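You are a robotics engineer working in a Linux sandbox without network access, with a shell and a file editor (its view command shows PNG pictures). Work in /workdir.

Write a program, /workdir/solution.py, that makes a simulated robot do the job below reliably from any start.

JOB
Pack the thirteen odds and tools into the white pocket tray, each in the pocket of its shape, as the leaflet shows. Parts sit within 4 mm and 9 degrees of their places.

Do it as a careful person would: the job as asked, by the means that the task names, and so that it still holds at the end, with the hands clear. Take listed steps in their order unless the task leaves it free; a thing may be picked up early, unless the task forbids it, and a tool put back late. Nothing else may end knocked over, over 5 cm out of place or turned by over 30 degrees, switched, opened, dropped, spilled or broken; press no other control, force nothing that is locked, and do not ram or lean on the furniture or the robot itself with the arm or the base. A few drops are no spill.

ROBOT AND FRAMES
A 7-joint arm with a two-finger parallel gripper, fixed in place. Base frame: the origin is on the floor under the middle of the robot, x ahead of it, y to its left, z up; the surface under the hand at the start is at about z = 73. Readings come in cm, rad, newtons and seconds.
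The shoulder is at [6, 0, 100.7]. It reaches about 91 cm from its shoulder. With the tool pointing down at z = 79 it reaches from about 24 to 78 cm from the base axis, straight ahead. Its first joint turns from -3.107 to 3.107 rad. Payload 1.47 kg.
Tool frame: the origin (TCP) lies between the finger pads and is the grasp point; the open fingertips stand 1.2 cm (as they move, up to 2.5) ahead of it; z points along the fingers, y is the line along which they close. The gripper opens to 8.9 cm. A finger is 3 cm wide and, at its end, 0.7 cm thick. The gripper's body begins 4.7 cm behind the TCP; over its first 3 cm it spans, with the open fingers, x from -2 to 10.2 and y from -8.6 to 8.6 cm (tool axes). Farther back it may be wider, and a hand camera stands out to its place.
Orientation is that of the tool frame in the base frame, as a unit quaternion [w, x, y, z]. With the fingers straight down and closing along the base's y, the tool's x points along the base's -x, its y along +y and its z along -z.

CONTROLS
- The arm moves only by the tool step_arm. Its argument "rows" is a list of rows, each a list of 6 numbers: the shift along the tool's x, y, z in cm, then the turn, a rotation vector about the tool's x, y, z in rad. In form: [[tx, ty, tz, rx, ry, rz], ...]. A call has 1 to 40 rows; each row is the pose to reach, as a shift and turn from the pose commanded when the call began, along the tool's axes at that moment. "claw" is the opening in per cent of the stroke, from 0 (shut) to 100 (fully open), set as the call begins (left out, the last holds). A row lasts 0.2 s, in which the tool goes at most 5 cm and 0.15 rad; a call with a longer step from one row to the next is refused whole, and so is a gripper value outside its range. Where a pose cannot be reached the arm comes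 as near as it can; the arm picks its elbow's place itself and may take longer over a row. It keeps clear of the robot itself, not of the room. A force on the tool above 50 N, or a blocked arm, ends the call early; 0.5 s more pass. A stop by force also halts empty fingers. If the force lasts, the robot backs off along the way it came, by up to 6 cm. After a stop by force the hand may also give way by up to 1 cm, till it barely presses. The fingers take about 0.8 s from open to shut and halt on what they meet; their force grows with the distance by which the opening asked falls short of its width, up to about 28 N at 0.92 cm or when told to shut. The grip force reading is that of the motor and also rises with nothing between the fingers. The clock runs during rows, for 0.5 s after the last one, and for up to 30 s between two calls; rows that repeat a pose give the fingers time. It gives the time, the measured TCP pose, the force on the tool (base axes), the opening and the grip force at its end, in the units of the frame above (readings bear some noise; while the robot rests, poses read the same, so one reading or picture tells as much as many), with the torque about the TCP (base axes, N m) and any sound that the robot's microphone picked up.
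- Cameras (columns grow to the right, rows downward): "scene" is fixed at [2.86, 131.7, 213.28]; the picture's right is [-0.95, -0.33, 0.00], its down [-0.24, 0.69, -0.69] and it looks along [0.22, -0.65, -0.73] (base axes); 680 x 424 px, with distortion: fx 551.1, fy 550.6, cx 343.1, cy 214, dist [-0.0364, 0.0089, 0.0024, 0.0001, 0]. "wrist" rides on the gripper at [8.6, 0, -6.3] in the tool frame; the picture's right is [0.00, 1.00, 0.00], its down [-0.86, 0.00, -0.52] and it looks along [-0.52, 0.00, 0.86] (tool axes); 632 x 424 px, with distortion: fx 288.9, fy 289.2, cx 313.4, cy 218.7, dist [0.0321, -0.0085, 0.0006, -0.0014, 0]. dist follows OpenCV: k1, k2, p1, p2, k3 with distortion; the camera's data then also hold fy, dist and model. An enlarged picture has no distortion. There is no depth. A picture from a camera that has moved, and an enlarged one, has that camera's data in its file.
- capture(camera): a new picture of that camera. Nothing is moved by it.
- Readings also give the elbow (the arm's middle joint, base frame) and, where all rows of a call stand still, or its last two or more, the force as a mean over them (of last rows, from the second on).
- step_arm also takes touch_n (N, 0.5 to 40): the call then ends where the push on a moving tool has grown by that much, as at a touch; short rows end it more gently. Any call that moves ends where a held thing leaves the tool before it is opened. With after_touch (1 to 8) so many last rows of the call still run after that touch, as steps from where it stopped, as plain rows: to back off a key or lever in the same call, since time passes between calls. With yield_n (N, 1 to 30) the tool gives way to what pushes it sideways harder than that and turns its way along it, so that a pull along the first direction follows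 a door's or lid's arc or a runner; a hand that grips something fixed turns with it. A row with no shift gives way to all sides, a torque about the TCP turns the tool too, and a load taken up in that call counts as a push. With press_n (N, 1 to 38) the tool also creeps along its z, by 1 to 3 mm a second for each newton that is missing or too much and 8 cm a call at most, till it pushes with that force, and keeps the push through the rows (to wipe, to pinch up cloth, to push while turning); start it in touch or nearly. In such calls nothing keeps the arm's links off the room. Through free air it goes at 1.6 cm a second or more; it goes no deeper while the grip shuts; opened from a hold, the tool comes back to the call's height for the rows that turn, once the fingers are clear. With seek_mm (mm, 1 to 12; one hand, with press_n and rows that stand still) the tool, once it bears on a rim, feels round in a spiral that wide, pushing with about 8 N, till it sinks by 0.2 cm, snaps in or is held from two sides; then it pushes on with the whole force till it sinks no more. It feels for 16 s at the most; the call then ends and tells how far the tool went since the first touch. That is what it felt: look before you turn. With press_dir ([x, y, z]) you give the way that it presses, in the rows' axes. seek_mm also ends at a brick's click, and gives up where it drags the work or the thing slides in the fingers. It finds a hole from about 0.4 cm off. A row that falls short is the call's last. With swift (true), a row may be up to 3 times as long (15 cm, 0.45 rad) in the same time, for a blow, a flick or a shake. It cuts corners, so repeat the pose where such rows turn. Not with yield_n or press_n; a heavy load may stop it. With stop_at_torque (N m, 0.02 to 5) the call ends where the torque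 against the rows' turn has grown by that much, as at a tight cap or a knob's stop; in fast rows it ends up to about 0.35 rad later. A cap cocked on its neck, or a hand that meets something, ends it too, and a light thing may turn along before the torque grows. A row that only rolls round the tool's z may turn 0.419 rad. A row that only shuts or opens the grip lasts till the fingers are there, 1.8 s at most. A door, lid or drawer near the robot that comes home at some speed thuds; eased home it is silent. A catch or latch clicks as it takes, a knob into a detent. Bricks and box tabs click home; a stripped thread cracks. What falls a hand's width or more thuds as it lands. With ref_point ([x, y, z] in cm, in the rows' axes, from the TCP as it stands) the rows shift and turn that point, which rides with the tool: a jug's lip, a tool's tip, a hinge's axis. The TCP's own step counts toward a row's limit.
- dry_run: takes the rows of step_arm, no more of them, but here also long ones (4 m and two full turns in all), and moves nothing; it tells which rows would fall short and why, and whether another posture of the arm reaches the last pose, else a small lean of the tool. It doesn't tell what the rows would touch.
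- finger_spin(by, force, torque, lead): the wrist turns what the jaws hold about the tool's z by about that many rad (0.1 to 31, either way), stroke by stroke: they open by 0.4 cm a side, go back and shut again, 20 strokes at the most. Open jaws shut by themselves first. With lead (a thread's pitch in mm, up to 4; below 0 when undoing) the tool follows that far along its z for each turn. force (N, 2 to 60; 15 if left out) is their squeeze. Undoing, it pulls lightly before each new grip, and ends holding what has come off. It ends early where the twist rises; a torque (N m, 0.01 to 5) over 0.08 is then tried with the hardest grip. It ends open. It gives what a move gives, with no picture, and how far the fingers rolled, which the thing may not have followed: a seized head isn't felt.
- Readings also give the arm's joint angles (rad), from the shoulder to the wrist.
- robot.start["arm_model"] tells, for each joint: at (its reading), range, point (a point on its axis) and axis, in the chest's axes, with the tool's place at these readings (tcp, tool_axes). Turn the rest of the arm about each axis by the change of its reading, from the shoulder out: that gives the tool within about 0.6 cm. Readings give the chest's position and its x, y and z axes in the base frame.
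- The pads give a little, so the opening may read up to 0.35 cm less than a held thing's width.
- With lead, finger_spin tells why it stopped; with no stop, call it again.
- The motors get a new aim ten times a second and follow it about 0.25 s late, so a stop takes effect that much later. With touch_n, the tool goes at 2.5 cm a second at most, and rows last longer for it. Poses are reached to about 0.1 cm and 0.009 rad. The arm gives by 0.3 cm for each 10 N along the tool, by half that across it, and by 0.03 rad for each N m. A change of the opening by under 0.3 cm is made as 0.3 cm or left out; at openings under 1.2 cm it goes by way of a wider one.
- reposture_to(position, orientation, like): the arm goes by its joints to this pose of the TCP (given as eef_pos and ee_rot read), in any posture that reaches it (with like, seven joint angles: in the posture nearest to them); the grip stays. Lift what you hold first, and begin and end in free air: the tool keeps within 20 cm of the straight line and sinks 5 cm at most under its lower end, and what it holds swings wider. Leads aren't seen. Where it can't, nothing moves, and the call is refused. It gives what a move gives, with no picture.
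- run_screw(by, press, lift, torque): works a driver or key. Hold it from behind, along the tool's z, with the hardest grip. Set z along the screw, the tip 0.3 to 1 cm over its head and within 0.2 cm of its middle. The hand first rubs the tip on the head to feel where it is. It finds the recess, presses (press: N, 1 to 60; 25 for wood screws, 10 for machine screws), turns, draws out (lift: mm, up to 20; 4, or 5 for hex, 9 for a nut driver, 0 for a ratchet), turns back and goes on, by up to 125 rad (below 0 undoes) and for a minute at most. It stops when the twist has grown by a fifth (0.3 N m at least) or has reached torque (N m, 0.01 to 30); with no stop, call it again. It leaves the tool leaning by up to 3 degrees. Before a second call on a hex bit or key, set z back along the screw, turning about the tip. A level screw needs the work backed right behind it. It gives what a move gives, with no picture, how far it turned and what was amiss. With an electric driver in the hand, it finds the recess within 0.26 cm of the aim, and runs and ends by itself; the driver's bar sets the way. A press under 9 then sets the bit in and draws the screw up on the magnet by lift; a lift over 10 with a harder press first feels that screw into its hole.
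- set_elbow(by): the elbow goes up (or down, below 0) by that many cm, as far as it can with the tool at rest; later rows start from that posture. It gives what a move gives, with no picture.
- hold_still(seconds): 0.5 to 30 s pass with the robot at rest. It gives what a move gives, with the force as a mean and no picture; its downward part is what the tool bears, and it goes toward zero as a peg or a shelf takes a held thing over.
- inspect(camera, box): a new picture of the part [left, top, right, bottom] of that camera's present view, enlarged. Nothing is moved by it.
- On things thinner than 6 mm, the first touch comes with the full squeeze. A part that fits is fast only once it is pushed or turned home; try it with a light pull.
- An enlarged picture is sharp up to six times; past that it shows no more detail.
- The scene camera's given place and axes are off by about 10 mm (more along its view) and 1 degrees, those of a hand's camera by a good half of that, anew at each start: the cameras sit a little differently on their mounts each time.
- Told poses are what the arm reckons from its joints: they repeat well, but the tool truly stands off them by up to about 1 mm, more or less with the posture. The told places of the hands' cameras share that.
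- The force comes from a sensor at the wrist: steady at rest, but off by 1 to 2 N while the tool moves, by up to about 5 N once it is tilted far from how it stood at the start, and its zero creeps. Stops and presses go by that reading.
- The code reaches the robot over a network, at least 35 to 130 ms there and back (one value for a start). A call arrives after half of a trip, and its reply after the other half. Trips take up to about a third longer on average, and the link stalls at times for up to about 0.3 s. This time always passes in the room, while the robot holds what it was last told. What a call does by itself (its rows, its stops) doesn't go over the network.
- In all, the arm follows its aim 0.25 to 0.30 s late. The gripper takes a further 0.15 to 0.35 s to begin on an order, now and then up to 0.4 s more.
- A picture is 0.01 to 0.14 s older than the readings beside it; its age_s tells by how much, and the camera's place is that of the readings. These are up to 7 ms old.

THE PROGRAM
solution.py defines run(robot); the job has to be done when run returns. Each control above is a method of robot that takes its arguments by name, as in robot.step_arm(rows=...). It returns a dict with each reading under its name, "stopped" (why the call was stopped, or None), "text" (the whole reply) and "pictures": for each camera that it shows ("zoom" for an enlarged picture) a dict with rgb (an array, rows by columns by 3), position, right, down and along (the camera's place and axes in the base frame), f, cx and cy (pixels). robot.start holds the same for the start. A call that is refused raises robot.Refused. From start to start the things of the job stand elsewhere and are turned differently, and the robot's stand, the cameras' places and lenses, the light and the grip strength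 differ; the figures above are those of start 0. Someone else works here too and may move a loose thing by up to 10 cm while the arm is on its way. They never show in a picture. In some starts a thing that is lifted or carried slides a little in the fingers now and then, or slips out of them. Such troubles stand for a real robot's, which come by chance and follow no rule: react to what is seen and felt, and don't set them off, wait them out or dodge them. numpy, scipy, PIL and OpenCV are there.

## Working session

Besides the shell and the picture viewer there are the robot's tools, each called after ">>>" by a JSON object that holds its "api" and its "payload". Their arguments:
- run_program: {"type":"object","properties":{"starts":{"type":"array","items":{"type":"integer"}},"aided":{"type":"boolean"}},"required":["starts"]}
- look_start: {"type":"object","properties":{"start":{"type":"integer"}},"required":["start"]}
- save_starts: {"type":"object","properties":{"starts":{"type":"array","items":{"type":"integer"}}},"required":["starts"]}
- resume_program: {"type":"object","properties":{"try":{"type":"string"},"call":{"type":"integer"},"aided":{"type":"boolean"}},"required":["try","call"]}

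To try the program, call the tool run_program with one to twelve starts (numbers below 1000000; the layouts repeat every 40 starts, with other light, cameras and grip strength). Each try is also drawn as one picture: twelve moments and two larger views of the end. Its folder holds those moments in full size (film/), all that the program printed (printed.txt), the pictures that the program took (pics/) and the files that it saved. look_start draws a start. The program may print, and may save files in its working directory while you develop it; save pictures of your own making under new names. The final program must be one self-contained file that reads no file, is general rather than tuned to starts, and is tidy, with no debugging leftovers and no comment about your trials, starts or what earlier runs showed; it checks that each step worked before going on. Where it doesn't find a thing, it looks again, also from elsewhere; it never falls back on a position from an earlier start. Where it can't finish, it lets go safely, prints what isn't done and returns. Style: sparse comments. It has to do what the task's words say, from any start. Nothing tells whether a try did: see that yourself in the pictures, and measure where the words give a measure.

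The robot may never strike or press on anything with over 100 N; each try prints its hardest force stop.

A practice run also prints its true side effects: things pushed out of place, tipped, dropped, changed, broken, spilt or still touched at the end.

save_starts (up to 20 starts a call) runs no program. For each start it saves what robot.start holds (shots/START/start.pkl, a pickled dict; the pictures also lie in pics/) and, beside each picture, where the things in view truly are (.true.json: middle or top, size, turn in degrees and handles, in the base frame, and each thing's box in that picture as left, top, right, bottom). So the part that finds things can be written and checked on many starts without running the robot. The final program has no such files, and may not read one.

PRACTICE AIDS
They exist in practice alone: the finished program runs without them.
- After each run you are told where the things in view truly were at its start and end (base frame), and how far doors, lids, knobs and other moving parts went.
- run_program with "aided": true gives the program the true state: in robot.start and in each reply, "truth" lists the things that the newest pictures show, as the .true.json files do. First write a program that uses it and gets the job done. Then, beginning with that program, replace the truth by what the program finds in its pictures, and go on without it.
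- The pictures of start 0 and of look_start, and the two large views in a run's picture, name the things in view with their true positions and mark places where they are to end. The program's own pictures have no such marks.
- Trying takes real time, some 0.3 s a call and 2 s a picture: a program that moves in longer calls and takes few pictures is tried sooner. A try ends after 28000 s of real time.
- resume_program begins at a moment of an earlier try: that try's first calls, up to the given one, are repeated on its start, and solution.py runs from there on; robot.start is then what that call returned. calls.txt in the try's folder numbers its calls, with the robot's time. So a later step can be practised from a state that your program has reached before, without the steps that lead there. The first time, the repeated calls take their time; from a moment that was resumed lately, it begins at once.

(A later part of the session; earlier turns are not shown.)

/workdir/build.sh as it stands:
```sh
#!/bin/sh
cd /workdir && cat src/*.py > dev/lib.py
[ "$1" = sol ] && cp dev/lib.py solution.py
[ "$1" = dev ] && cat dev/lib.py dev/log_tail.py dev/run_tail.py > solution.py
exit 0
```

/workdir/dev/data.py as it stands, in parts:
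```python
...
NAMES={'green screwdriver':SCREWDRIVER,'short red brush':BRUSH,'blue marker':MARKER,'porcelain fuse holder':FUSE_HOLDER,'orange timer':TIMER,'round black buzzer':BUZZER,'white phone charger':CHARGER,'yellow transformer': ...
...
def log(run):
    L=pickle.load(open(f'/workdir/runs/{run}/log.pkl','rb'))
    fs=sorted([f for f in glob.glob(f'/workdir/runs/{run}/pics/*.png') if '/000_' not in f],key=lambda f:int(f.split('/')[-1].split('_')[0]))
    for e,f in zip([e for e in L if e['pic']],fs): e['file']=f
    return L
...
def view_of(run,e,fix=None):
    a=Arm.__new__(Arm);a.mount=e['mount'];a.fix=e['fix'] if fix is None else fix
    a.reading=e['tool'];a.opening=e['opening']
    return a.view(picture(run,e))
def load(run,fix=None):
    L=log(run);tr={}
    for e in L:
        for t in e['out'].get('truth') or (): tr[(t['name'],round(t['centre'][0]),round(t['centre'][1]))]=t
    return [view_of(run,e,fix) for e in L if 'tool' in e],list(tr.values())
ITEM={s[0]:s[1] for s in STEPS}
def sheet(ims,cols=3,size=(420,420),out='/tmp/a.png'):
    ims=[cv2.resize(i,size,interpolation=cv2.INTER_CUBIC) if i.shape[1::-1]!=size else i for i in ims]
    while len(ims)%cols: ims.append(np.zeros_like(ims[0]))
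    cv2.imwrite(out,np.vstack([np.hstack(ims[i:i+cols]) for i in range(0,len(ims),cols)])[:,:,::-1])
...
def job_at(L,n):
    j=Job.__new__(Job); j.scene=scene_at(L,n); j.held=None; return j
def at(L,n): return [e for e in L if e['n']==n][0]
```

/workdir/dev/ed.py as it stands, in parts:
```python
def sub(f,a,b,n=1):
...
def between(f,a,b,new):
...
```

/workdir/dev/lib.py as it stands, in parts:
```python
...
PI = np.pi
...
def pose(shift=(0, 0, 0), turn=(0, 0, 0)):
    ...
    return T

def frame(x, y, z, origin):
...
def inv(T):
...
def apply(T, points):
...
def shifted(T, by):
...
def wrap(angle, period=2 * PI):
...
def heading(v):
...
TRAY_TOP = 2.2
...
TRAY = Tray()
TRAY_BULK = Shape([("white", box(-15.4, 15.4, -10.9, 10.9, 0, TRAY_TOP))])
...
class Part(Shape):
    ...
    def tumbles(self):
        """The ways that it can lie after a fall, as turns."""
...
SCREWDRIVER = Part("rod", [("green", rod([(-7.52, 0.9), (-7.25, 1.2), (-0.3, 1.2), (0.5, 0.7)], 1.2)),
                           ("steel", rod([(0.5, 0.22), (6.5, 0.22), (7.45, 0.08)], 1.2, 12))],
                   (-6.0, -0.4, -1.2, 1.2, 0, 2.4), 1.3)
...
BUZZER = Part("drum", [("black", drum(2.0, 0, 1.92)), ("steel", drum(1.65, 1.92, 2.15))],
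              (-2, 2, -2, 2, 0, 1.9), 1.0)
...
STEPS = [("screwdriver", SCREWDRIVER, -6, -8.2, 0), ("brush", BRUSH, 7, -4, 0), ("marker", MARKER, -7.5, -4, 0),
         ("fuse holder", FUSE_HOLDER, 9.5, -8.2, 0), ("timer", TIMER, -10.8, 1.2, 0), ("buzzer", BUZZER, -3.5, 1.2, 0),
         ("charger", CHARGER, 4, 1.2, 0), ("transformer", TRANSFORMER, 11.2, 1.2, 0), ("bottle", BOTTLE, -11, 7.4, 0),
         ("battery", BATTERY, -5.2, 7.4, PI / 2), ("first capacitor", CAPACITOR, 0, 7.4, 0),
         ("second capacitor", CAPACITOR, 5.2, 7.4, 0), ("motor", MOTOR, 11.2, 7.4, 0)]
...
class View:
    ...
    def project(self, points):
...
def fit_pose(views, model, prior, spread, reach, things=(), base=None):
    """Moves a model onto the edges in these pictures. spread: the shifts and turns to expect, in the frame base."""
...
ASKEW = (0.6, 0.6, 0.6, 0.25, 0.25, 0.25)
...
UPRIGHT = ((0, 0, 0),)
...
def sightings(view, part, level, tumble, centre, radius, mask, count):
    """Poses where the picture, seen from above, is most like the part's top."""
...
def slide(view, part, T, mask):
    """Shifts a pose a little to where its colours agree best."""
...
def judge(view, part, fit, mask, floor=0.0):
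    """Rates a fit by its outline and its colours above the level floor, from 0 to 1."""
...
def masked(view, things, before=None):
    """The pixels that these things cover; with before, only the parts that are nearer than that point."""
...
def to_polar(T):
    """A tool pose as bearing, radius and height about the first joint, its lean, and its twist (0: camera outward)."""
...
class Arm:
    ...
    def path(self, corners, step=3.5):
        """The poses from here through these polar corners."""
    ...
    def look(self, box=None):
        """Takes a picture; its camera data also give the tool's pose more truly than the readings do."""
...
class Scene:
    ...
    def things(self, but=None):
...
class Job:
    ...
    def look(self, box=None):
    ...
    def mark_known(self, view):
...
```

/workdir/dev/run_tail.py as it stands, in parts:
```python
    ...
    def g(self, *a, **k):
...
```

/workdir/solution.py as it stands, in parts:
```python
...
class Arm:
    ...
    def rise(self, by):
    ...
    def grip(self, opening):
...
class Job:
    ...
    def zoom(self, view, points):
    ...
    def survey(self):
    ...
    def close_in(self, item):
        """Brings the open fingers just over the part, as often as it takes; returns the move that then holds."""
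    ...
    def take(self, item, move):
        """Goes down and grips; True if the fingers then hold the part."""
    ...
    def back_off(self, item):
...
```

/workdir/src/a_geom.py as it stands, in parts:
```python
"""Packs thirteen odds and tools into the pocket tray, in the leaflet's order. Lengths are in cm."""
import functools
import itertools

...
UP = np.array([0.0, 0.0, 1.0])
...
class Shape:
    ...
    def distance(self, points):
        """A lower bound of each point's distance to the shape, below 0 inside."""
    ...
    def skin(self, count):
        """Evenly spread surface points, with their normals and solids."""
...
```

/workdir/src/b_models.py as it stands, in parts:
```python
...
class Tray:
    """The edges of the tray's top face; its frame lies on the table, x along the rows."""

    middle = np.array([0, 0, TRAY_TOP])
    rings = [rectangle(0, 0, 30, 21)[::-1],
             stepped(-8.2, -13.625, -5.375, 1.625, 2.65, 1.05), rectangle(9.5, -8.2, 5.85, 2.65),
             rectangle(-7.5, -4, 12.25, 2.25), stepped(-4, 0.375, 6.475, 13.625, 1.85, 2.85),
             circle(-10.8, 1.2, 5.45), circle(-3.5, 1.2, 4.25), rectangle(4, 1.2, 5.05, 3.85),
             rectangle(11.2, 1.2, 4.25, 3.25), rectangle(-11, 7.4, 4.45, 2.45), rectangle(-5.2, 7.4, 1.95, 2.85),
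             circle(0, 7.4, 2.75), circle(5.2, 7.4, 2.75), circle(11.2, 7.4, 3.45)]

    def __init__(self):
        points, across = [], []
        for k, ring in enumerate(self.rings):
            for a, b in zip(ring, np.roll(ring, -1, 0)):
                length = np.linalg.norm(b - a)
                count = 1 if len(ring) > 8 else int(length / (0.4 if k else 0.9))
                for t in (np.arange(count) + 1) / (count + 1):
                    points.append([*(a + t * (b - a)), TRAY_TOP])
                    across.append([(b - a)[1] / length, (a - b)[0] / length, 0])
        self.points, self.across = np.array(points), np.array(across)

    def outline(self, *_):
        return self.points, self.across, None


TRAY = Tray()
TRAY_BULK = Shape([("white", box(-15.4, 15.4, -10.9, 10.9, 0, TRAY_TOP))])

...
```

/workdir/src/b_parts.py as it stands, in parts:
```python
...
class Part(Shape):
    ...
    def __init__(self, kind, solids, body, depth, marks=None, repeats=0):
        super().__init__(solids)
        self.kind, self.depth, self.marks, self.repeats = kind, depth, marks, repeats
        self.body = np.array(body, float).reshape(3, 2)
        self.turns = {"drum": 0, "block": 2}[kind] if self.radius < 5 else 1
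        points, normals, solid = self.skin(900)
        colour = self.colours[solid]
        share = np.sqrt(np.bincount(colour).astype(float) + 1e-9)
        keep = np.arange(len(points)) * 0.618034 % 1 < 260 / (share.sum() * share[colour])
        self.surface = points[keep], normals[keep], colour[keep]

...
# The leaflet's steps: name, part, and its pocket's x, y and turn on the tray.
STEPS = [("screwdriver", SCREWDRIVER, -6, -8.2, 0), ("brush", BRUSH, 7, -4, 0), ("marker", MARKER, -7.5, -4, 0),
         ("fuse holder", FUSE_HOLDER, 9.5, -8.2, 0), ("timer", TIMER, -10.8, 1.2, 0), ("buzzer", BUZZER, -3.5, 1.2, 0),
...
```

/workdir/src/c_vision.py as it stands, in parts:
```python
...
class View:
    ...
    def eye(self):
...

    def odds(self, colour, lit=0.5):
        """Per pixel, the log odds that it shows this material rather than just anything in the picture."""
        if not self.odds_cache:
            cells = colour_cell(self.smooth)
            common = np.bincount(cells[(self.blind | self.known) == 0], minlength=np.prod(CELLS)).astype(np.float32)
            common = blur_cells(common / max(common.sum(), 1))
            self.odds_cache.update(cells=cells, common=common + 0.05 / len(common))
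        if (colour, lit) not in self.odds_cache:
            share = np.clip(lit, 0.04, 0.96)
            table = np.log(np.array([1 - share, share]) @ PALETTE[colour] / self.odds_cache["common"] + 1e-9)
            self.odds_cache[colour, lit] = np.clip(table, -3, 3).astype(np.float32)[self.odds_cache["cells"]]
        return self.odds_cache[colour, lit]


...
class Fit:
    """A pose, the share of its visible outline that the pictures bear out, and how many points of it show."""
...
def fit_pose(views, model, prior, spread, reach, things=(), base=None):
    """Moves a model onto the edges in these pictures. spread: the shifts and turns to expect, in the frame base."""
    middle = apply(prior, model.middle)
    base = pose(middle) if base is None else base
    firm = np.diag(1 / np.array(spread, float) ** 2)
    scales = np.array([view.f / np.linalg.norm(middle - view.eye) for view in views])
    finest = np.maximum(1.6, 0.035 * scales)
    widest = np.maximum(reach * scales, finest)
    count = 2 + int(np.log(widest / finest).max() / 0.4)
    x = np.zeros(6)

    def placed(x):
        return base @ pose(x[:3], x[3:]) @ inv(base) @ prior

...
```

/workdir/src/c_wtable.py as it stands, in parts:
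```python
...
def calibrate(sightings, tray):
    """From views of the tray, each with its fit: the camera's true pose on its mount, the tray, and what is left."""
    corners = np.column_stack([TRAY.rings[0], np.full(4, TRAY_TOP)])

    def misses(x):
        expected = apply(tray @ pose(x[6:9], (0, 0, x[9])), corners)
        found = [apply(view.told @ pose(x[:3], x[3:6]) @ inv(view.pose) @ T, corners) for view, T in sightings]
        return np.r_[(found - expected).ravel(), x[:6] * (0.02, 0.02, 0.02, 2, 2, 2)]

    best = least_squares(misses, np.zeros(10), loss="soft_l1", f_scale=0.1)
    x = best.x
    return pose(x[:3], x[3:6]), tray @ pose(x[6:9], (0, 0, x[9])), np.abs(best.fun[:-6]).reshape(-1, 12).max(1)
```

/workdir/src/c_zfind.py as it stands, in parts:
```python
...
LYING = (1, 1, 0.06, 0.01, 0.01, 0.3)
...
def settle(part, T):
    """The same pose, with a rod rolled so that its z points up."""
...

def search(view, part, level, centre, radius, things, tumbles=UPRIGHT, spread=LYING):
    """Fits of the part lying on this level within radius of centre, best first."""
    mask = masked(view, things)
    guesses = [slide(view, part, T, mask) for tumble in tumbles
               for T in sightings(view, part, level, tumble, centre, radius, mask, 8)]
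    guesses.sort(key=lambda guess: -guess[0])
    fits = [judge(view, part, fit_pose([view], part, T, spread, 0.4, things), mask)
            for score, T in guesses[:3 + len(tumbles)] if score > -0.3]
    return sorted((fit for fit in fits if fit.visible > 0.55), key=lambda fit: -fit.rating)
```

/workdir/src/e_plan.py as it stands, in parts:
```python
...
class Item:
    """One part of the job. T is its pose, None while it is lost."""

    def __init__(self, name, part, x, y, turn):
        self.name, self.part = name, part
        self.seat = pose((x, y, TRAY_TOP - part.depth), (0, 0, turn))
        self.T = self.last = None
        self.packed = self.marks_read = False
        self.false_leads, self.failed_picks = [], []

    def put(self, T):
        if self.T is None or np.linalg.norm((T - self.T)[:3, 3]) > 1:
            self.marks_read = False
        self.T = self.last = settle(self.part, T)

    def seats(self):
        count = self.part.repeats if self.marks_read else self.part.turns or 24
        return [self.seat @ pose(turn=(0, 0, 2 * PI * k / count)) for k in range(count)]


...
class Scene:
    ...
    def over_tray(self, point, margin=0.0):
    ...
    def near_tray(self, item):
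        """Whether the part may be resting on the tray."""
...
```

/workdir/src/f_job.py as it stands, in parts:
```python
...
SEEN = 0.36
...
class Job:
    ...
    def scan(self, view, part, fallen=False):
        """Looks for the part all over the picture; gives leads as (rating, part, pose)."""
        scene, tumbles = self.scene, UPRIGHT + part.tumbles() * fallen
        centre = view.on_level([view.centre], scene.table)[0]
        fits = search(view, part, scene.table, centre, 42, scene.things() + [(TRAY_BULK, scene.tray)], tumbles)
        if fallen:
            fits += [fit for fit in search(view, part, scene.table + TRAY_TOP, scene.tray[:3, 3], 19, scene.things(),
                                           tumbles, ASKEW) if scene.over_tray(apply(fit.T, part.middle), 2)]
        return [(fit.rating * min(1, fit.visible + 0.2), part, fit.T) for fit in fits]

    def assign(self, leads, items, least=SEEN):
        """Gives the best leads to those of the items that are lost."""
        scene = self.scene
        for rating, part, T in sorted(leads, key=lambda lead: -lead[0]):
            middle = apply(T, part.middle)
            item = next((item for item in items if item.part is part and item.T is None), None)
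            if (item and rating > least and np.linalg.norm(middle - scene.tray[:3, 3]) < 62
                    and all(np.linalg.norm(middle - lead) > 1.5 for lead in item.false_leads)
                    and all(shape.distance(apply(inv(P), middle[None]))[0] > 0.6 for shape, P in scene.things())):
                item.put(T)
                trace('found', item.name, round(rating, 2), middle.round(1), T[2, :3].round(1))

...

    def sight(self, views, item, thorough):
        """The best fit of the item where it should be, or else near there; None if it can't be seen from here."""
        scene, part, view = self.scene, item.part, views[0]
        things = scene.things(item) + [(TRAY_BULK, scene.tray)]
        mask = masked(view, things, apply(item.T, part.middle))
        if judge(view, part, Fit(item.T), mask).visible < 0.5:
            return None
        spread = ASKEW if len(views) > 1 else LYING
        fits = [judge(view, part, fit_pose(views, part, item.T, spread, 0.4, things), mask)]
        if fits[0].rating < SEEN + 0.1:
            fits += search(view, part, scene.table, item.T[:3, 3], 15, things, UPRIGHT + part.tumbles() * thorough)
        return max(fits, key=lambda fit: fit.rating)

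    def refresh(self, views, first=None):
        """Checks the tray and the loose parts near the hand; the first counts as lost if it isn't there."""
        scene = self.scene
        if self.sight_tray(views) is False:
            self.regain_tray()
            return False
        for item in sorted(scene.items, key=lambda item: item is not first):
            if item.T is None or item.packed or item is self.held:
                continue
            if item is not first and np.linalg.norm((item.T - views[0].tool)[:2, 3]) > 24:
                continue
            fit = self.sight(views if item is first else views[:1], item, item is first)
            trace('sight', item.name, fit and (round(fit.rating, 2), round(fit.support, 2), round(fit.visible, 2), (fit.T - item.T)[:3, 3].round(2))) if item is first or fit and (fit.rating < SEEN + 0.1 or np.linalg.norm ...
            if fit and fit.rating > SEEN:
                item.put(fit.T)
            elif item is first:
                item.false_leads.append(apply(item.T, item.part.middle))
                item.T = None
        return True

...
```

```bash
cd /workdir && cat > dev/t_roll2.py <<'E'
import sys,os; sys.path.insert(0,'/workdir/dev')
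from data import *
def rd(o):
    w,x,y,z=o['ee_rot'];return pose(o['eef_pos'],Rotation.from_quat([x,y,z,w]).as_rotvec())
for nm in sys.argv[1].split(','):
 for pat in sys.argv[2:]:
  for r in sorted(map(os.path.basename,glob.glob(f'/workdir/runs/{pat}*'))):
    L=pickle.load(open(f'/workdir/runs/{r}/log.pkl','rb'))
    P=ITEM[nm];step=[s for s in STEPS if s[0]==nm][0];cur=None
    for i,e in enumerate(L):
        for st in e.get('steps',()):
            if st[0]=='sight_held': look=e;held=st[3]['held']
        for t in e.get('trace',()):
            if t[0]=='move': cur=t[1] if t[2] else None
            if t[0]=='lowered' and cur==nm:
                nxt=[s for x in L[i:] for s in x.get('steps',())][0];tray=nxt[2]['tray']
                p=list(look['pic'].values())[0];tool=frame(p['right'],p['down'],p['along'],p['position'])@inv(look['mount'])
                off=(tool-look['tool'])[:3,3]
                now=shifted(rd(e['out']),off);seat=tray@pose((step[2],step[3],TRAY_TOP-P.depth),(0,0,step[4]))
                d=inv(seat)@now@held[1]
                ends=apply(d,[(P.low[0],0,P.middle[2]),(P.high[0],0,P.middle[2])])
                tl=[x['tilt'] for y in L[i:i+8] if y['call']=='capture' for x in y['out'].get('truth') or () if NAMES.get(x['name']) is P]
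                print(r,nm[:6],'lat ends',ends[:,1].round(2),'along',d[0,3].round(2),'z',(ends[:,2]-P.middle[2]).round(2),'short %.2f'%t[1],'F',(np.array(e['out']['force'])@tray[:3,:3]).round(1),'tilt',tl[:1],'lean',to_polar(now)[[1,3,4,5]].round(2))
E
python dev/t_roll2.py marker,screwdriver 013 014
```

```text
013_start15 marker lat ends [0.03 0.07] along 0.03 z [0.5  0.52] short 0.04 F [-0.1  0.1 -0.2] tilt [2] lean [53.38 -0.01  0.    1.37]
013_start2 marker lat ends [0.04 0.05] along -0.02 z [0.4  0.36] short -0.03 F [-0.1 -0.   0.4] tilt [12] lean [36.77  0.01 -0.   -1.32]
013_start5 marker lat ends [0.07 0.13] along 0.07 z [0.48 0.52] short 0.05 F [-0.3  1.  -0.7] tilt [1] lean [48.06 -0.    0.01  1.66]
013_start6 marker lat ends [-0.08 -0.07] along 0.09 z [0.46 0.4 ] short -0.02 F [-0.1 -0.2  0.1] tilt [0] lean [46.01  0.01  0.   -1.94]
014_start0 marker lat ends [0.05 0.06] along 0.06 z [0.51 0.55] short 0.05 F [-0.2 -0.4 -0.4] tilt [22] lean [43.61 -0.01 -0.    0.95]
014_start16 marker lat ends [0.06 0.09] along -0.0 z [0.44 0.38] short 0.01 F [-0.2  0.1 -0.2] tilt [11] lean [55.01 -0.   -0.01  0.15]
014_start17 marker lat ends [-0.03 -0.07] along 0.03 z [0.38 0.4 ] short -0.04 F [-0.2 -0.6  0.1] tilt [0] lean [57.26  0.    0.01 -1.36]
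014_start21 marker lat ends [22.41 20.64] along -12.88 z [-1.39 -1.36] short 0.07 F [-0.3 -0.3  1.6] tilt [0] lean [71.73  0.23 -0.1   1.14]
014_start21 marker lat ends [22.35 20.55] along -12.81 z [-1.47 -1.31] short 0.05 F [-0.7  0.   1.6] tilt [0] lean [71.63  0.44 -0.21  1.14]
014_start21 marker lat ends [0.04 0.02] along 0.03 z [0.56 0.63] short 0.04 F [-0.3 -0.4 -0.3] tilt [10] lean [47.95  0.26 -0.04 -1.73]
014_start23 marker lat ends [0.03 0.06] along -0.04 z [0.29 0.35] short -0.03 F [0.1 0.1 0.4] tilt [9] lean [48.02 -0.   -0.01 -1.4 ]
014_start26 marker lat ends [0.04 0.04] along -0.01 z [0.53 0.54] short 0.10 F [-0.1 -0.2  0.1] tilt [0] lean [43.33  0.   -0.    1.79]
014_start7 marker lat ends [-0.37  2.51] along 34.44 z [-1.27 -1.27] short 0.14 F [-0.  -0.4  1.6] tilt [0] lean [73.6   0.21 -0.18  0.85]
014_start7 marker lat ends [0.15 0.18] along -0.07 z [0.45 0.47] short -0.03 F [ 0.   0.7 -0.7] tilt [0] lean [66.53 -0.5  -0.   -1.56]
013_start15 screwd lat ends [-0.09 -0.  ] along -0.09 z [0.76 0.75] short 0.10 F [ 0.4  0.1 -0.9] tilt [0] lean [49.63 -0.04  0.01  1.32]
013_start2 screwd lat ends [0.07 0.05] along 0.06 z [0.69 0.64] short 0.02 F [ 0.1 -0.1 -0.6] tilt [0] lean [32.3   0.    0.   -1.34]
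013_start5 screwd lat ends [0.02 0.01] along 0.0 z [0.55 0.58] short -0.02 F [-0.   0.6 -1.2] tilt [0] lean [43.67 -0.   -0.    1.63]
013_start6 screwd lat ends [-0.05 -0.  ] along 0.02 z [0.54 0.6 ] short 0.00 F [-0.1 -0.1 -0.6] tilt [0] lean [42.85 -0.01 -0.   -2.01]
014_start0 screwd lat ends [0.03 0.06] along -0.05 z [1.16 1.07] short 0.55 F [ 0.7 -0.9  0.5] tilt [1] lean [41.41  0.01 -0.    0.86]
014_start0 screwd lat ends [ 0.06 -0.02] along 0.04 z [0.62 0.66] short 0.05 F [-0.1 -0.5 -0.9] tilt [0] lean [41.4  -0.   -0.    0.85]
014_start16 screwd lat ends [0.02 0.03] along -0.0 z [0.51 0.49] short -0.05 F [ 0.   0.1 -0.5] tilt [0] lean [56.23  0.    0.    0.07]
014_start17 screwd lat ends [ 0.01 -0.  ] along -0.02 z [0.64 0.64] short 0.02 F [ 0.2 -0.2 -0.5] tilt [0] lean [61.66  0.   -0.   -1.35]
014_start21 screwd lat ends [-0.13 -0.07] along -0.0 z [0.85 0.75] short 0.04 F [-0.  -1.3  1.2] tilt [26] lean [43.95 -0.03 -0.    1.37]
014_start23 screwd lat ends [0.03 0.06] along -0.03 z [0.6  0.63] short 0.04 F [-0.  -0.1 -0.3] tilt [0] lean [43.6  -0.   -0.   -1.43]
014_start26 screwd lat ends [-0.03  0.02] along -0.1 z [1.48 1.47] short 0.87 F [0.1 0.4 0.2] tilt [1] lean [38.82 -0.   -0.01 -1.37]
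014_start26 screwd lat ends [-0.05  0.01] along 0.03 z [0.72 0.68] short 0.10 F [ 0.  -0.1 -0.3] tilt [0] lean [38.84 -0.   -0.01 -1.37]
014_start7 screwd lat ends [-0.04 -0.11] along -0.08 z [1.44 1.34] short 0.81 F [-0.2  0.   0.4] tilt [1] lean [70.98 -0.01 -0.    1.6 ]
014_start7 screwd lat ends [-0.08 -0.03] along 0.05 z [0.56 0.65] short -0.01 F [-0.3  0.1 -0.3] tilt [0] lean [70.98  0.01 -0.    1.61]
```

```bash
cd /workdir; cat > dev/x_roll.py <<'E'


def hooks(job):
    def run():
        arm, scene = job.arm, job.scene
        job.survey()
        item = scene.items[2]

        def truth():
            return [(t['centre'], t['tilt']) for t in _spy.truth if 'marker' in t['name']]
        for k in range(8):
            move = job.close_in(item)
            before = truth()
            job.take(item, move)
            held = truth()
            arm.rise(0.45)
            job.held = None
            arm.grip(move.width + (1.0 if k % 2 else 0.35))
            arm.grip(move.width + 1.0)
            job.back_off(item)
            job.look()
            print(k, before, held, truth())
        v = job.zoom(job.look(), apply(item.T, item.part.points))
        cv2.imwrite('marker_zoom.png', v.rgb[:, :, ::-1])
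    job.run = run
E
./build.sh dev; cat dev/x_roll.py >> solution.py
```

```text
(no output)
```

>>> {"api": "run_program", "payload": {"starts": [0], "aided": true}}

```text
start 0: the program ran to its end; ended at 219 s after 172 calls; force stops 0; side effects: none; picture: runs/015_start0/film.png
truly, at the start (base frame, cm): white pocket tray middle [45.4, 17.7, 74.1], turned -90.0 degrees; green screwdriver middle [34.0, 39.0, 74.2], turned 176.0 degrees; short red brush middle [49.8, -7.8, 73.9], turned -21.0 degrees; blue marker middle [60.4, 42.8, 74.0], turned 89.0 degrees; porcelain fuse holder middle [35.5, -13.6, 74.2], turned 106.0 degrees; orange timer middle [31.1, -2.7, 74.5], turned -97.0 degrees; round black buzzer middle [64.4, -17.4, 74.0], turned -176.0 degrees; white phone charger middle [52.6, 42.8, 74.4], turned -15.0 degrees; yellow transformer middle [29.6, 6.3, 74.8], turned -19.0 degrees; dark red scent bottle middle [28.1, 34.1, 76.4], turned 7.0 degrees; teal block battery middle [38.8, 55.5, 75.4], turned -29.0 degrees; tall blue capacitor middle [61.7, 30.8, 75.1], turned 82.0 degrees; tall blue capacitor middle [61.9, 0.4, 75.1], turned 2.0 degrees; round silver motor middle [28.3, 48.6, 75.6], turned 2.0 degrees
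truly, at the end (base frame, cm): white pocket tray middle [45.4, 17.7, 74.1], turned -90.0 degrees; green screwdriver middle [34.0, 39.0, 74.2], turned 176.0 degrees; short red brush middle [49.8, -7.8, 73.9], turned -21.0 degrees; blue marker middle [57.3, 48.4, 74.0], turned 93.0 degrees; porcelain fuse holder middle [35.5, -13.6, 74.2], turned 106.0 degrees; orange timer middle [31.1, -2.7, 74.5], turned -97.0 degrees; round black buzzer middle [64.4, -17.4, 74.0], turned -176.0 degrees; white phone charger middle [52.6, 42.8, 74.4], turned -15.0 degrees; yellow transformer middle [29.6, 6.3, 74.8], turned -19.0 degrees; dark red scent bottle middle [28.1, 34.1, 76.4], turned 7.0 degrees; teal block battery middle [38.8, 55.5, 75.4], turned -29.0 degrees; tall blue capacitor middle [61.7, 30.8, 75.1], turned 82.0 degrees; tall blue capacitor middle [61.9, 0.4, 75.1], turned 2.0 degrees; round silver motor middle [28.3, 48.6, 75.6], turned 2.0 degrees; radio front shell middle [52.5, 72.0, 75.2], turned -90.0 degrees; stub aerial middle [36.5, 67.0, 76.5], turned -90.0 degrees
0 [([58.3, 48.6, 74.0], 21)] [([58.2, 48.6, 74.0], 21)] [([57.6, 48.6, 74.0], 71)]
1 [([57.6, 48.6, 74.0], 71)] [([57.6, 48.6, 74.0], 70)] [([57.1, 48.5, 74.0], 90)]
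2 [([57.1, 48.5, 74.0], 90)] [([57.1, 48.5, 74.0], 90)] [([56.9, 48.5, 74.0], 113)]
3 [([56.9, 48.5, 74.0], 113)] [([57.0, 48.5, 74.0], 114)] [([57.0, 48.5, 74.0], 120)]
4 [([57.0, 48.5, 74.0], 120)] [([57.1, 48.5, 74.0], 119)] [([57.1, 48.5, 74.0], 119)]
5 [([57.1, 48.5, 74.0], 119)] [([57.1, 48.5, 74.0], 120)] [([57.1, 48.5, 74.0], 119)]
6 [([57.1, 48.5, 74.0], 119)] [([57.1, 48.5, 74.0], 120)] [([57.1, 48.5, 74.0], 120)]
7 [([57.1, 48.5, 74.0], 120)] [([57.1, 48.5, 74.0], 120)] [([57.3, 48.4, 74.0], 106)]
cpu 28 calls 172
```

```bash
cd /workdir && cat > /tmp/t4.py <<'E'
import sys; sys.path.insert(0,'/workdir/dev')
from data import *
L=log('015_start0');last=None
for e in L[:62]:
    for t in e['out'].get('truth') or ():
        if 'marker' in t['name'] and (t['centre'],t['tilt'])!=last: last=(t['centre'],t['tilt']);print(e['n'],e['call'],t,e['out']['eef_pos'])
E
python /tmp/t4.py; sed -n 14,30p runs/015_start0/trace.txt | cut -c1-150
```

```text
1 step_arm {'name': 'blue marker', 'centre': [60.4, 42.8, 74.0], 'size': [12.0, 1.9, 1.9], 'yaw': 89.0, 'tilt': 0, 'foot_top_z': [73.0, 75.0]} [35.62, 12.92, 104.07]
55 step_arm {'name': 'blue marker', 'centre': [58.3, 48.6, 74.0], 'size': [12.0, 1.9, 1.9], 'yaw': 92.0, 'tilt': 21, 'foot_top_z': [72.7, 75.3]} [60.36, 42.75, 78.18]
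26 found motor 0.55 [28.4 48.7 75.6] [-0.  0.  1.]
51 move marker True 5.6 (0, 0) [ 0.67 69.34 76.15 -0.    0.    0.9 ] [ 0.62 43.63 77.39 -0.    0.   -2.19]
54 sight marker (0.88, 0.9, 1.0, array([-0.03, -0.02, -0.02]))
56 sight marker (0.89, 0.93, 0.78, array([-2.12,  5.88,  0.1 ]))
57 move marker True 7.5 (0, 0) [ 0.75 71.48 76.28  0.19 -0.16  0.86] [ 0.62 43.6  77.45 -0.19  0.14 -2.2 ]
60 sight marker (0.86, 0.87, 1.0, array([-0.01,  0.03, -0.01]))
62 sight marker (0.83, 0.85, 1.0, array([ 0.01, -0.03, -0.03]))
64 down True [-0.05  0.01 -0.03]
65 gripped 1.89 1.9
66 in hand 0.83 194 [ 0.01 -0.03 -0.01] [-0.003 -0.     0.004]
72 move marker True 7.5 (0, 0) [ 0.75 71.49 76.25  0.19 -0.16  0.86] [ 0.62 43.61 77.45 -0.2   0.14 -2.2 ]
74 sight marker (0.86, 0.88, 1.0, array([-0.68, -0.07, -0.03]))
76 sight marker (0.84, 0.87, 1.0, array([ 0.01, -0.02, -0.02]))
78 down True [0.01 0.03 0.1 ]
79 gripped 1.89 1.9
80 in hand 0.82 197 [ 0.01 -0.01 -0.  ] [ 0.005  0.    -0.003]
86 move marker True 6.1 (0, 0) [ 0.75 70.98 76.14  0.   -0.    0.85] [ 0.62 43.59 77.39 -0.    0.   -2.2 ]
```

View /workdir/runs/015_start0/marker_zoom.png

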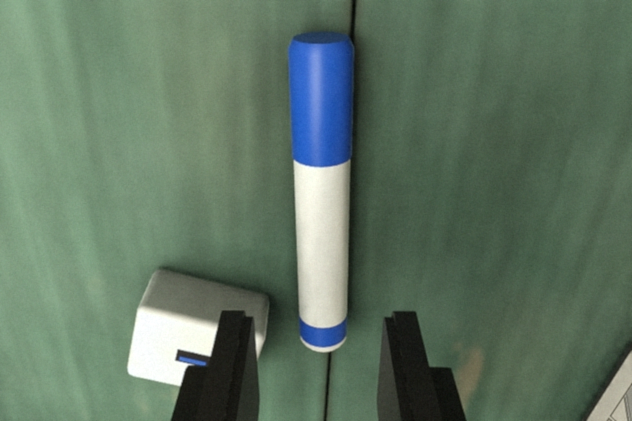

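```bash
cd /workdir; cat > /tmp/t5.py <<'E'
import sys,os; sys.path.insert(0,'/workdir/dev')
from data import *
for r in sorted(map(os.path.basename,glob.glob('/workdir/runs/01[01345]*'))):
    L=pickle.load(open(f'/workdir/runs/{r}/log.pkl','rb'));last={};held=False
    for e in L:
        for t in e['out'].get('truth') or ():
            k=t['name']
            if 'capacitor' in k: continue
            if k in last and last[k][1]!='done':
                d=np.linalg.norm(np.subtract(t['centre'],last[k][0]))
                if d>.8:
                    if e['out']['opening']>0 and not last.get('grip'+k) and abs(t['centre'][2]-last[k][0][2])<.3: print(r,e['n'],k,'moved %.1f'%d,'tilt',t['tilt'],'hand dist %.1f'%np.linalg.norm(np.subtract(e['out']['eef_pos'],last[k][0])))
                    last[k]=(0,'done');continue
                if np.linalg.norm(np.subtract(e['out']['eef_pos'],t['centre']))<4.5 and e['out']['grip_force']>10: last['grip'+k]=1
            if k not in last: last[k]=(t['centre'],'')
E
python /tmp/t5.py
cat > /tmp/t6.py <<'E'
import sys; sys.path.insert(0,'/workdir/dev')
from data import *
ims=[]
for r in ('014_start21','014_start16','014_start23'):
    L=log(r)
    es=[e for e in L if any(s[0]=='seated' and s[1][1]=='screwdriver' for s in e.get('steps',()))][:1]+[e for e in L if any(s[0]=='refresh' and s[1][-1]=='screwdriver' for s in e.get('steps',()))][1:2]
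    for e in es:
        if 'mount' not in e: continue
        w=view_of(r,e);T=e['steps'][-1][3]['items']['screwdriver'][0]
        uv=w.project(apply(T,SCREWDRIVER.points)); c=(uv.min(0)+uv.max(0))/2; h=(uv.max(0)-uv.min(0)).max()/2*1.1;k=200/h
        ims.append(cv2.warpAffine(w.rgb,np.array([[k,0,200-k*c[0]],[0,k,200-k*c[1]]]),(400,400),flags=cv2.INTER_CUBIC))
sheet(ims,3,(400,400))
E
python /tmp/t6.py
```

```text
Traceback (most recent call last):
  File "/tmp/t5.py", line 14, in <module>
    if np.linalg.norm(np.subtract(e['out']['eef_pos'],t['centre']))<4.5 and e['out']['grip_force']>10: last['grip'+k]=1
                                  ~~~~~~~~^^^^^^^^^^^
KeyError: 'eef_pos'
```

View /tmp/a.png

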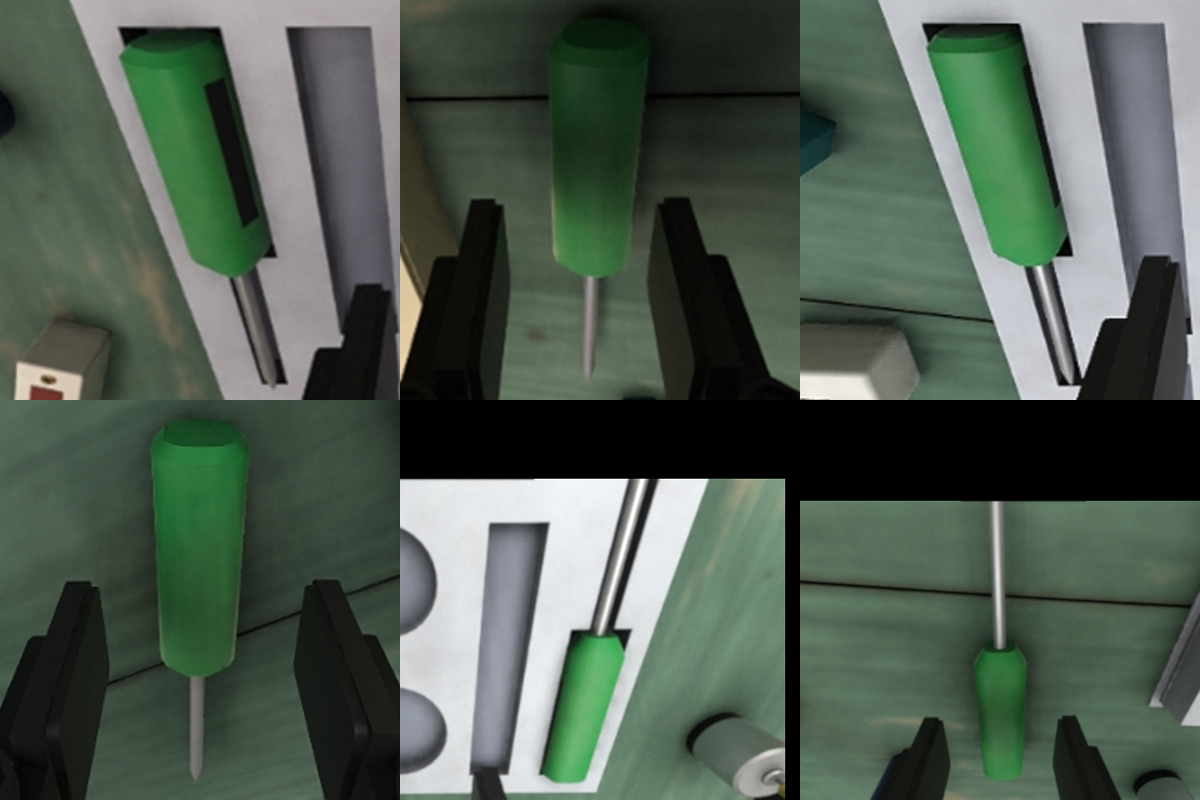

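```bash
cd /workdir && sed -i "s/    for e in L:/    for e in [e for e in L if 'eef_pos' in e['out']]:/" /tmp/t5.py && python /tmp/t5.py
```

```text
011_start1 32 green screwdriver moved 1.2 tilt 0 hand dist 3.9
014_start21 56 short red brush moved 7.0 tilt 0 hand dist 4.1
015_start0 55 blue marker moved 6.2 tilt 21 hand dist 4.2
```

```bash
cd /workdir && python dev/judge.py 014 | cut -c1-260; cat > /tmp/t7.py <<'E'
import sys,os; sys.path.insert(0,'/workdir/dev')
from data import *
for r in sorted(map(os.path.basename,glob.glob('/workdir/runs/014*'))):
    L=pickle.load(open(f'/workdir/runs/{r}/log.pkl','rb'));out={}
    for e in L:
        for st in e.get('steps',()):
            nm=[n for n in st[1] if n]
            nm=nm[-1] if nm else st[3]['held'] and st[3]['held'][0]
            if not nm or ('capac' not in nm and nm!='timer') or st[3]['items'][nm][0] is None: continue
            T=st[3]['items'][nm][0];P=ITEM[nm]
            if st[0]=='take' and st[3]['held']: T=shifted(e['tool'],0)@st[3]['held'][1]
            ts=[t for t in e['out'].get('truth') or () if NAMES.get(t['name']) is P and np.linalg.norm(t['centre']-apply(T,P.middle))<1]
            if ts and ts[0]['tilt']<10: out.setdefault(nm,[]).append(st[0][:2]+'%d'%round(np.degrees(wrap(np.radians(ts[0]['yaw'])-heading(T[:3,0]),2*PI/P.repeats))))
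    print(r[4:],' | '.join(k[:3]+': '+' '.join(v[1:8]) for k,v in out.items()))
E
python /tmp/t7.py
```

```text
014_start0 ['marker 0.2cm 0deg tilt 8', 'buzzer 12.9cm 0deg tilt 0', 'first capacitor 0.1cm 9deg tilt 0'] order ok {'slipped': 1, 'slid': 17, 'lowered': 39, 'askew': 2, 'no room': 1, 'dry': 4, 'tray lost': 3, 'reposture': 31, 'short': 21} Not done: brush, buzz
014_start7 ['second capacitor 5.2cm 1deg tilt 0'] ['screwdriver', 'brush', 'marker', 'fuse holder', 'timer', 'buzzer', 'charger', 'transformer', 'bottle', 'battery', 'first capacitor', 'second capacitor', 'motor', 'second capacitor'] {'slipped': 1, 'slid': 3, 
014_start16 ['marker 0.2cm 0deg tilt 12', 'second capacitor 0.2cm 8deg tilt 0'] order ok {'lowered': 13, 'askew': 1} cpu 87 calls 369
014_start17 ['brush 31.7cm 154deg tilt 0'] order ok {'slid': 1, 'lowered': 13, 'reposture': 22} Not done: brush | cpu 179 calls 541
014_start21 ['screwdriver 0.3cm 0deg tilt 26', 'marker 0.2cm 0deg tilt 10', 'buzzer 16.8cm 0deg tilt 0'] order ok {'lowered': 17, 'askew': 1, 'no room': 2, 'reposture': 23} Not done: buzzer | cpu 104 calls 532
014_start23 ['marker 0.2cm 0deg tilt 10', 'second capacitor 0.1cm 14deg tilt 0'] order ok {'slipped': 3, 'slid': 12, 'lowered': 17, 'no room': 1, 'reposture': 1, 'short': 3} cpu 132 calls 723
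014_start26 ALL IN (0.12) order ok {'lowered': 17} cpu 89 calls 382
start0 tim: re1 re1 ta1 si1 si1 se1 se1 | fir: re4 re9 ta9 si9 si9 se9 se9 | sec: re0 re3 ta3 si3 si3 si3 se3
start16 tim: re0 re-1 ta0 si0 si-1 se-1 se-1 | fir: re1 re1 ta1 si1 si1 se0 se0 | sec: re-7 re-8 ta-8 si-8 si-8 se-8 se-8
start17 tim: re1 re0 ta0 si0 si0 se0 se0 | fir: re-1 re-4 ta-4 si-4 si-4 se-4 se-4 | sec: re-1 re-3 ta-4 si-3 si-3 si-3 se-3
start21 tim: re0 re-2 ta-2 si-3 si-3 se-2 se-2 | fir: re-1 re5 ta5 si5 si5 se6 se6 | sec: re5 re2 ta3 si3 si2 si2 si2
start23 tim: re-1 re0 ta0 si0 si0 se-1 se-1 | fir: re-1 re-3 ta-3 si-3 si-3 se-3 se-3 | sec: re3 re6 ta5 si-21 si-21 se1 re9
start26 tim: re-1 re-1 ta-1 si-1 si-1 se-1 se-1 | fir: re0 re-5 ta-5 si-4 si-5 si-5 si-4 | sec: re1 re1 ta1 si1 si1 se1 se1
start7 tim: re2 re2 ta2 si2 si2 se2 se2 | fir: re2 re1 ta1 si1 si1 se1 se1 | sec: re0 re4 ta4
```

```bash
cd /workdir && cat >> dev/data.py <<'E'
def against(sc,view,rims=True,tray=True):
    import copy
    view=copy.copy(view);view.odds_cache={}
    if tray: view.known=1-masked(view,[(TRAY_BULK,sc.tray)])|masked(view,sc.things())
    view.blind=view.blind.copy()
    if rims:
        for ring in TRAY.rings:
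            pts=np.linspace(ring,np.roll(ring,-1,0),6,axis=1).reshape(-1,2)
            cv2.polylines(view.blind,[(16*view.project(apply(sc.tray,np.c_[pts,np.full(len(pts),TRAY_TOP)]))).astype(np.int32)],True,1,3,shift=4)
    return view
E
cat > /tmp/t3.py <<'E'
import sys; sys.path.insert(0,'/workdir/dev')
from data import *
r='014_start0';L=log(r)
for n in (180,187):
    e=at(L,n);w=view_of(r,e);j=job_at(L,n if n>180 else 174);sc=j.scene;sc.items[5].T=None;j.mark_known(w)
    for tr in (0,1):
        v=against(sc,w,False,tr);vb=against(sc,w,True,False);vc=against(sc,w,True,True);mask=masked(v,sc.things());P=BUZZER
        gs=[slide(v,P,T,mask) for tum in UPRIGHT+P.tumbles() for T in sightings(v,P,sc.table+TRAY_TOP,tum,sc.tray[:3,3],19,mask,8)]
        gs.sort(key=lambda g:-g[0]);print('n',n,'traycontext',tr,len(gs))
        for k,(s,T) in enumerate(gs):
            m=apply(T,P.middle);real=np.linalg.norm(m-(48.4,11.6,76.2))<1.2
            if k<3 or real:
                f=fit_pose([vb],P,T,ASKEW,.4,sc.things());a=judge(vb,P,f,mask).rating
                f2=fit_pose([vc],P,T,ASKEW,.4,sc.things());b=judge(vc,P,f2,mask).rating
                print('  ',k,round(s,2),m.round(1),T[2,:3].round(),'REAL'*int(real),round(f.support,2),round(a,2),'|',round(f2.support,2),round(b,2))
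E
python /tmp/t3.py
```

```text
n 180 traycontext 0 24
   0 2.96 [47.1 21.3 76.3] [ 0.  0. -1.]  0.0 0.0 | 0.0 0.0
   1 2.86 [54.2 20.5 76.3] [0. 0. 1.]  0.03 0.02 | 0.03 0.0
   2 2.82 [54.  17.1 76.3] [0. 0. 1.]  0.08 0.08 | 0.06 0.01
n 180 traycontext 1 20
   0 0.22 [25.9 19.  77.2] [0. 1. 0.]  0.04 0.0 | 0.22 0.12
   1 0.21 [25.9 16.7 77.2] [0. 1. 0.]  0.02 0.0 | 0.22 0.13
   2 0.05 [30.6  7.3 76.3] [ 0.  0. -1.]  0.37 0.0 | 0.35 0.23
   9 -0.24 [48.6 11.6 76.3] [0. 0. 1.] REAL 0.91 0.86 | 0.91 0.51
n 187 traycontext 0 24
   0 3.0 [50.8 25.2 76.3] [0. 0. 1.]  0.08 0.08 | 0.05 0.0
   1 2.98 [51.  25.3 76.3] [ 0.  0. -1.]  0.13 0.09 | 0.16 0.01
   2 2.98 [54.3 22.8 76.3] [0. 0. 1.]  0.12 0.12 | 0.1 0.02
n 187 traycontext 1 18
   0 0.09 [57.2 26.9 77.2] [0. 1. 0.]  0.38 0.09 | 0.39 0.22
   1 -0.02 [42.8 21.7 76.3] [ 0.  0. -1.]  0.31 0.2 | 0.37 0.0
   2 -0.03 [33.7  9.4 76.3] [0. 0. 1.]  0.22 0.06 | 0.27 0.17
   9 -0.34 [48.3 11.6 76.3] [0. 0. 1.] REAL 0.91 0.9 | 0.83 0.42
```

```bash
cd /workdir && cp -r src /tmp/src_v3 && cat > /tmp/e1.py <<'E'
import sys; sys.path.insert(0,'/workdir/dev')
from ed import *
sub('a_geom.py','import functools\n','import copy\nimport functools\n')
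sub('b_parts.py','SCREWDRIVER, -6, -8.2, 0), ("brush"','SCREWDRIVER, -5.96, -8.2, 0), ("brush"')
sub('b_parts.py','''        points, normals, solid = self.skin(900)''','''        self.axis = np.array({"rod": (1, 0, 0), "drum": UP, "block": (0, 0, 0)}[kind], float)
        points, normals, solid = self.skin(900)''')
sub('b_models.py','''    middle = np.array([0, 0, TRAY_TOP])
''','''    middle, axis = np.array([0, 0, TRAY_TOP]), np.zeros(3)
''')
sub('c_vision.py','''    firm = np.diag(1 / np.array(spread, float) ** 2)
''','''    spin = np.r_[0, 0, 0, base[:3, :3].T @ prior[:3, :3] @ model.axis]
    firm = np.diag(1 / np.array(spread, float) ** 2) + 1e5 * np.outer(spin, spin)
''')
sub('c_vision.py','''    def odds(self, colour, lit=0.5):''','''    def without(self, loops):
        """A copy that is blind to these closed lines."""
        view = copy.copy(self)
        view.blind = self.blind.copy()
        lines = [np.linspace(loop, np.roll(loop, -1, 0), 6, axis=1).reshape(-1, 3) for loop in loops]
        cv2.polylines(view.blind, [(16 * self.project(line)).astype(np.int32) for line in lines], True, 1, 3, shift=4)
        return view

    def against(self, ground):
        """A copy in which colours have to stand out from the pixels of this mask."""
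        view = copy.copy(self)
        view.known, view.odds_cache = 1 - ground, {}
        return view

    def odds(self, colour, lit=0.5):''')
between('c_zfind.py','def search(',None,'''def search(view, part, level, centre, radius, things, tumbles=UPRIGHT):
    """Fits of the part lying on this level within radius of centre."""
    mask = masked(view, things)
    fits = [judge(view, part, fit_pose([view], part, T, LYING, 0.4, things), mask)
            for score, T in guesses(view, part, level, centre, radius, mask, tumbles)[:3 + len(tumbles)] if score > -0.3]
    return [fit for fit in fits if fit.visible > 0.55]


def search_tray(view, part, tray, things):
    """Fits of the part lying anyhow on the tray, whose own colours and rims mustn't be taken for it."""
    mask = masked(view, things)
    on_tray = view.against(masked(view, [(TRAY_BULK, tray)]) & ~mask)
    view = view.without(TRAY.rims(tray))
    fits = [fit_pose([view], part, T, ASKEW, 0.4, things) for _, T in
            guesses(on_tray, part, tray[2, 3] + TRAY_TOP, tray[:3, 3], 19, mask, UPRIGHT + part.tumbles())[:16]]
    return [judge(view, part, fit, masked(view, things, apply(fit.T, part.middle))) for fit in fits]
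''')
sub('c_zfind.py','def search(view','''def guesses(view, part, level, centre, radius, mask, tumbles):
    return sorted((slide(view, part, T, mask) for tumble in tumbles
                   for T in sightings(view, part, level, tumble, centre, radius, mask, 8)), key=lambda guess: -guess[0])


def search(view''')
sub('b_models.py','''        return self.points, self.across, None
''','''        return self.points, self.across, None

    def rims(self, T):
        return [apply(T, np.column_stack([ring, np.full(len(ring), TRAY_TOP)])) for ring in self.rings]
''')
sub('c_wtable.py','corners = np.column_stack([TRAY.rings[0], np.full(4, TRAY_TOP)])','corners = TRAY.rims(np.eye(4))[0]')

# ---- job
sub('f_job.py','''            fits += [fit for fit in search(view, part, scene.table + TRAY_TOP, scene.tray[:3, 3], 19, scene.things(),
                                           tumbles, ASKEW) if scene.over_tray(apply(fit.T, part.middle), 2)]''',
'''            fits += [fit for fit in search_tray(view, part, scene.tray, scene.things())
                     if scene.over_tray(apply(fit.T, part.middle), 3)]''')
sub('f_job.py','''            if (item and rating > least and np.linalg.norm(middle - scene.tray[:3, 3]) < 62
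                    and all(np.linalg.norm(middle - lead) > 1.5 for lead in item.false_leads)
                    and all(shape.distance(apply(inv(P), middle[None]))[0] > 0.6 for shape, P in scene.things())):
                item.put(T)''','''            if (item and np.linalg.norm(middle - scene.tray[:3, 3]) < 62
                    and rating > least + 0.25 * sum(np.linalg.norm(middle - lead) < 2 for lead in item.false_leads)
                    and all(shape.distance(apply(inv(P), middle[None]))[0] > 0.6 for shape, P in scene.things())):
                item.put(T, rating > 0.6)''')
between('f_job.py','    def sight(self, views, item, thorough):','    def refresh(','''    def sight(self, views, item, thorough):
        """The best fit of the item where it should be, or else near there; None if it can't be seen from here."""
        scene, part, view = self.scene, item.part, views[0]
        things = scene.things(item) + [(TRAY_BULK, scene.tray)]
        mask = masked(view, things, apply(item.T, part.middle))
        if judge(view, part, Fit(item.T), mask).visible < 0.5:
            return None
        if scene.near_tray(item):
            views = [view.without(TRAY.rims(scene.tray)) for view in views]
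        fit = judge(view, part, fit_pose(views, part, item.T, ASKEW if len(views) > 1 else LYING, 0.4, things), mask)
        fit.rating = max(fit.rating, 0.8 * fit.support * item.sure)
        if fit.rating > SEEN + 0.1:
            return fit
        others = search(view, part, scene.table, item.T[:3, 3], 15, things, UPRIGHT + part.tumbles() * thorough)
        return max([fit] + others, key=lambda fit: fit.rating)

''')
sub('f_job.py','''                item.put(fit.T)
            elif item is first:''','''                item.put(fit.T, item.sure or item is first)
            elif item is first:''')
sub('e_plan.py','''        self.packed = self.marks_read = False
''','''        self.packed = self.marks_read = self.sure = False
''')
sub('e_plan.py','''    def put(self, T):''','''    def put(self, T, sure):''')
sub('e_plan.py','''        self.T = self.last = settle(self.part, T)
''','''        self.T = self.last = settle(self.part, T)
        self.sure = sure
''')
sub('e_plan.py','''    """One part of the job. T is its pose, None while it is lost."""''','''    """One part of the job. T is its pose, None while it is lost; once it is known for sure, its outline will do."""''')
E
python /tmp/e1.py && ./build.sh && python /tmp/t3.py >/dev/null && echo ok
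```

```text
ok
```

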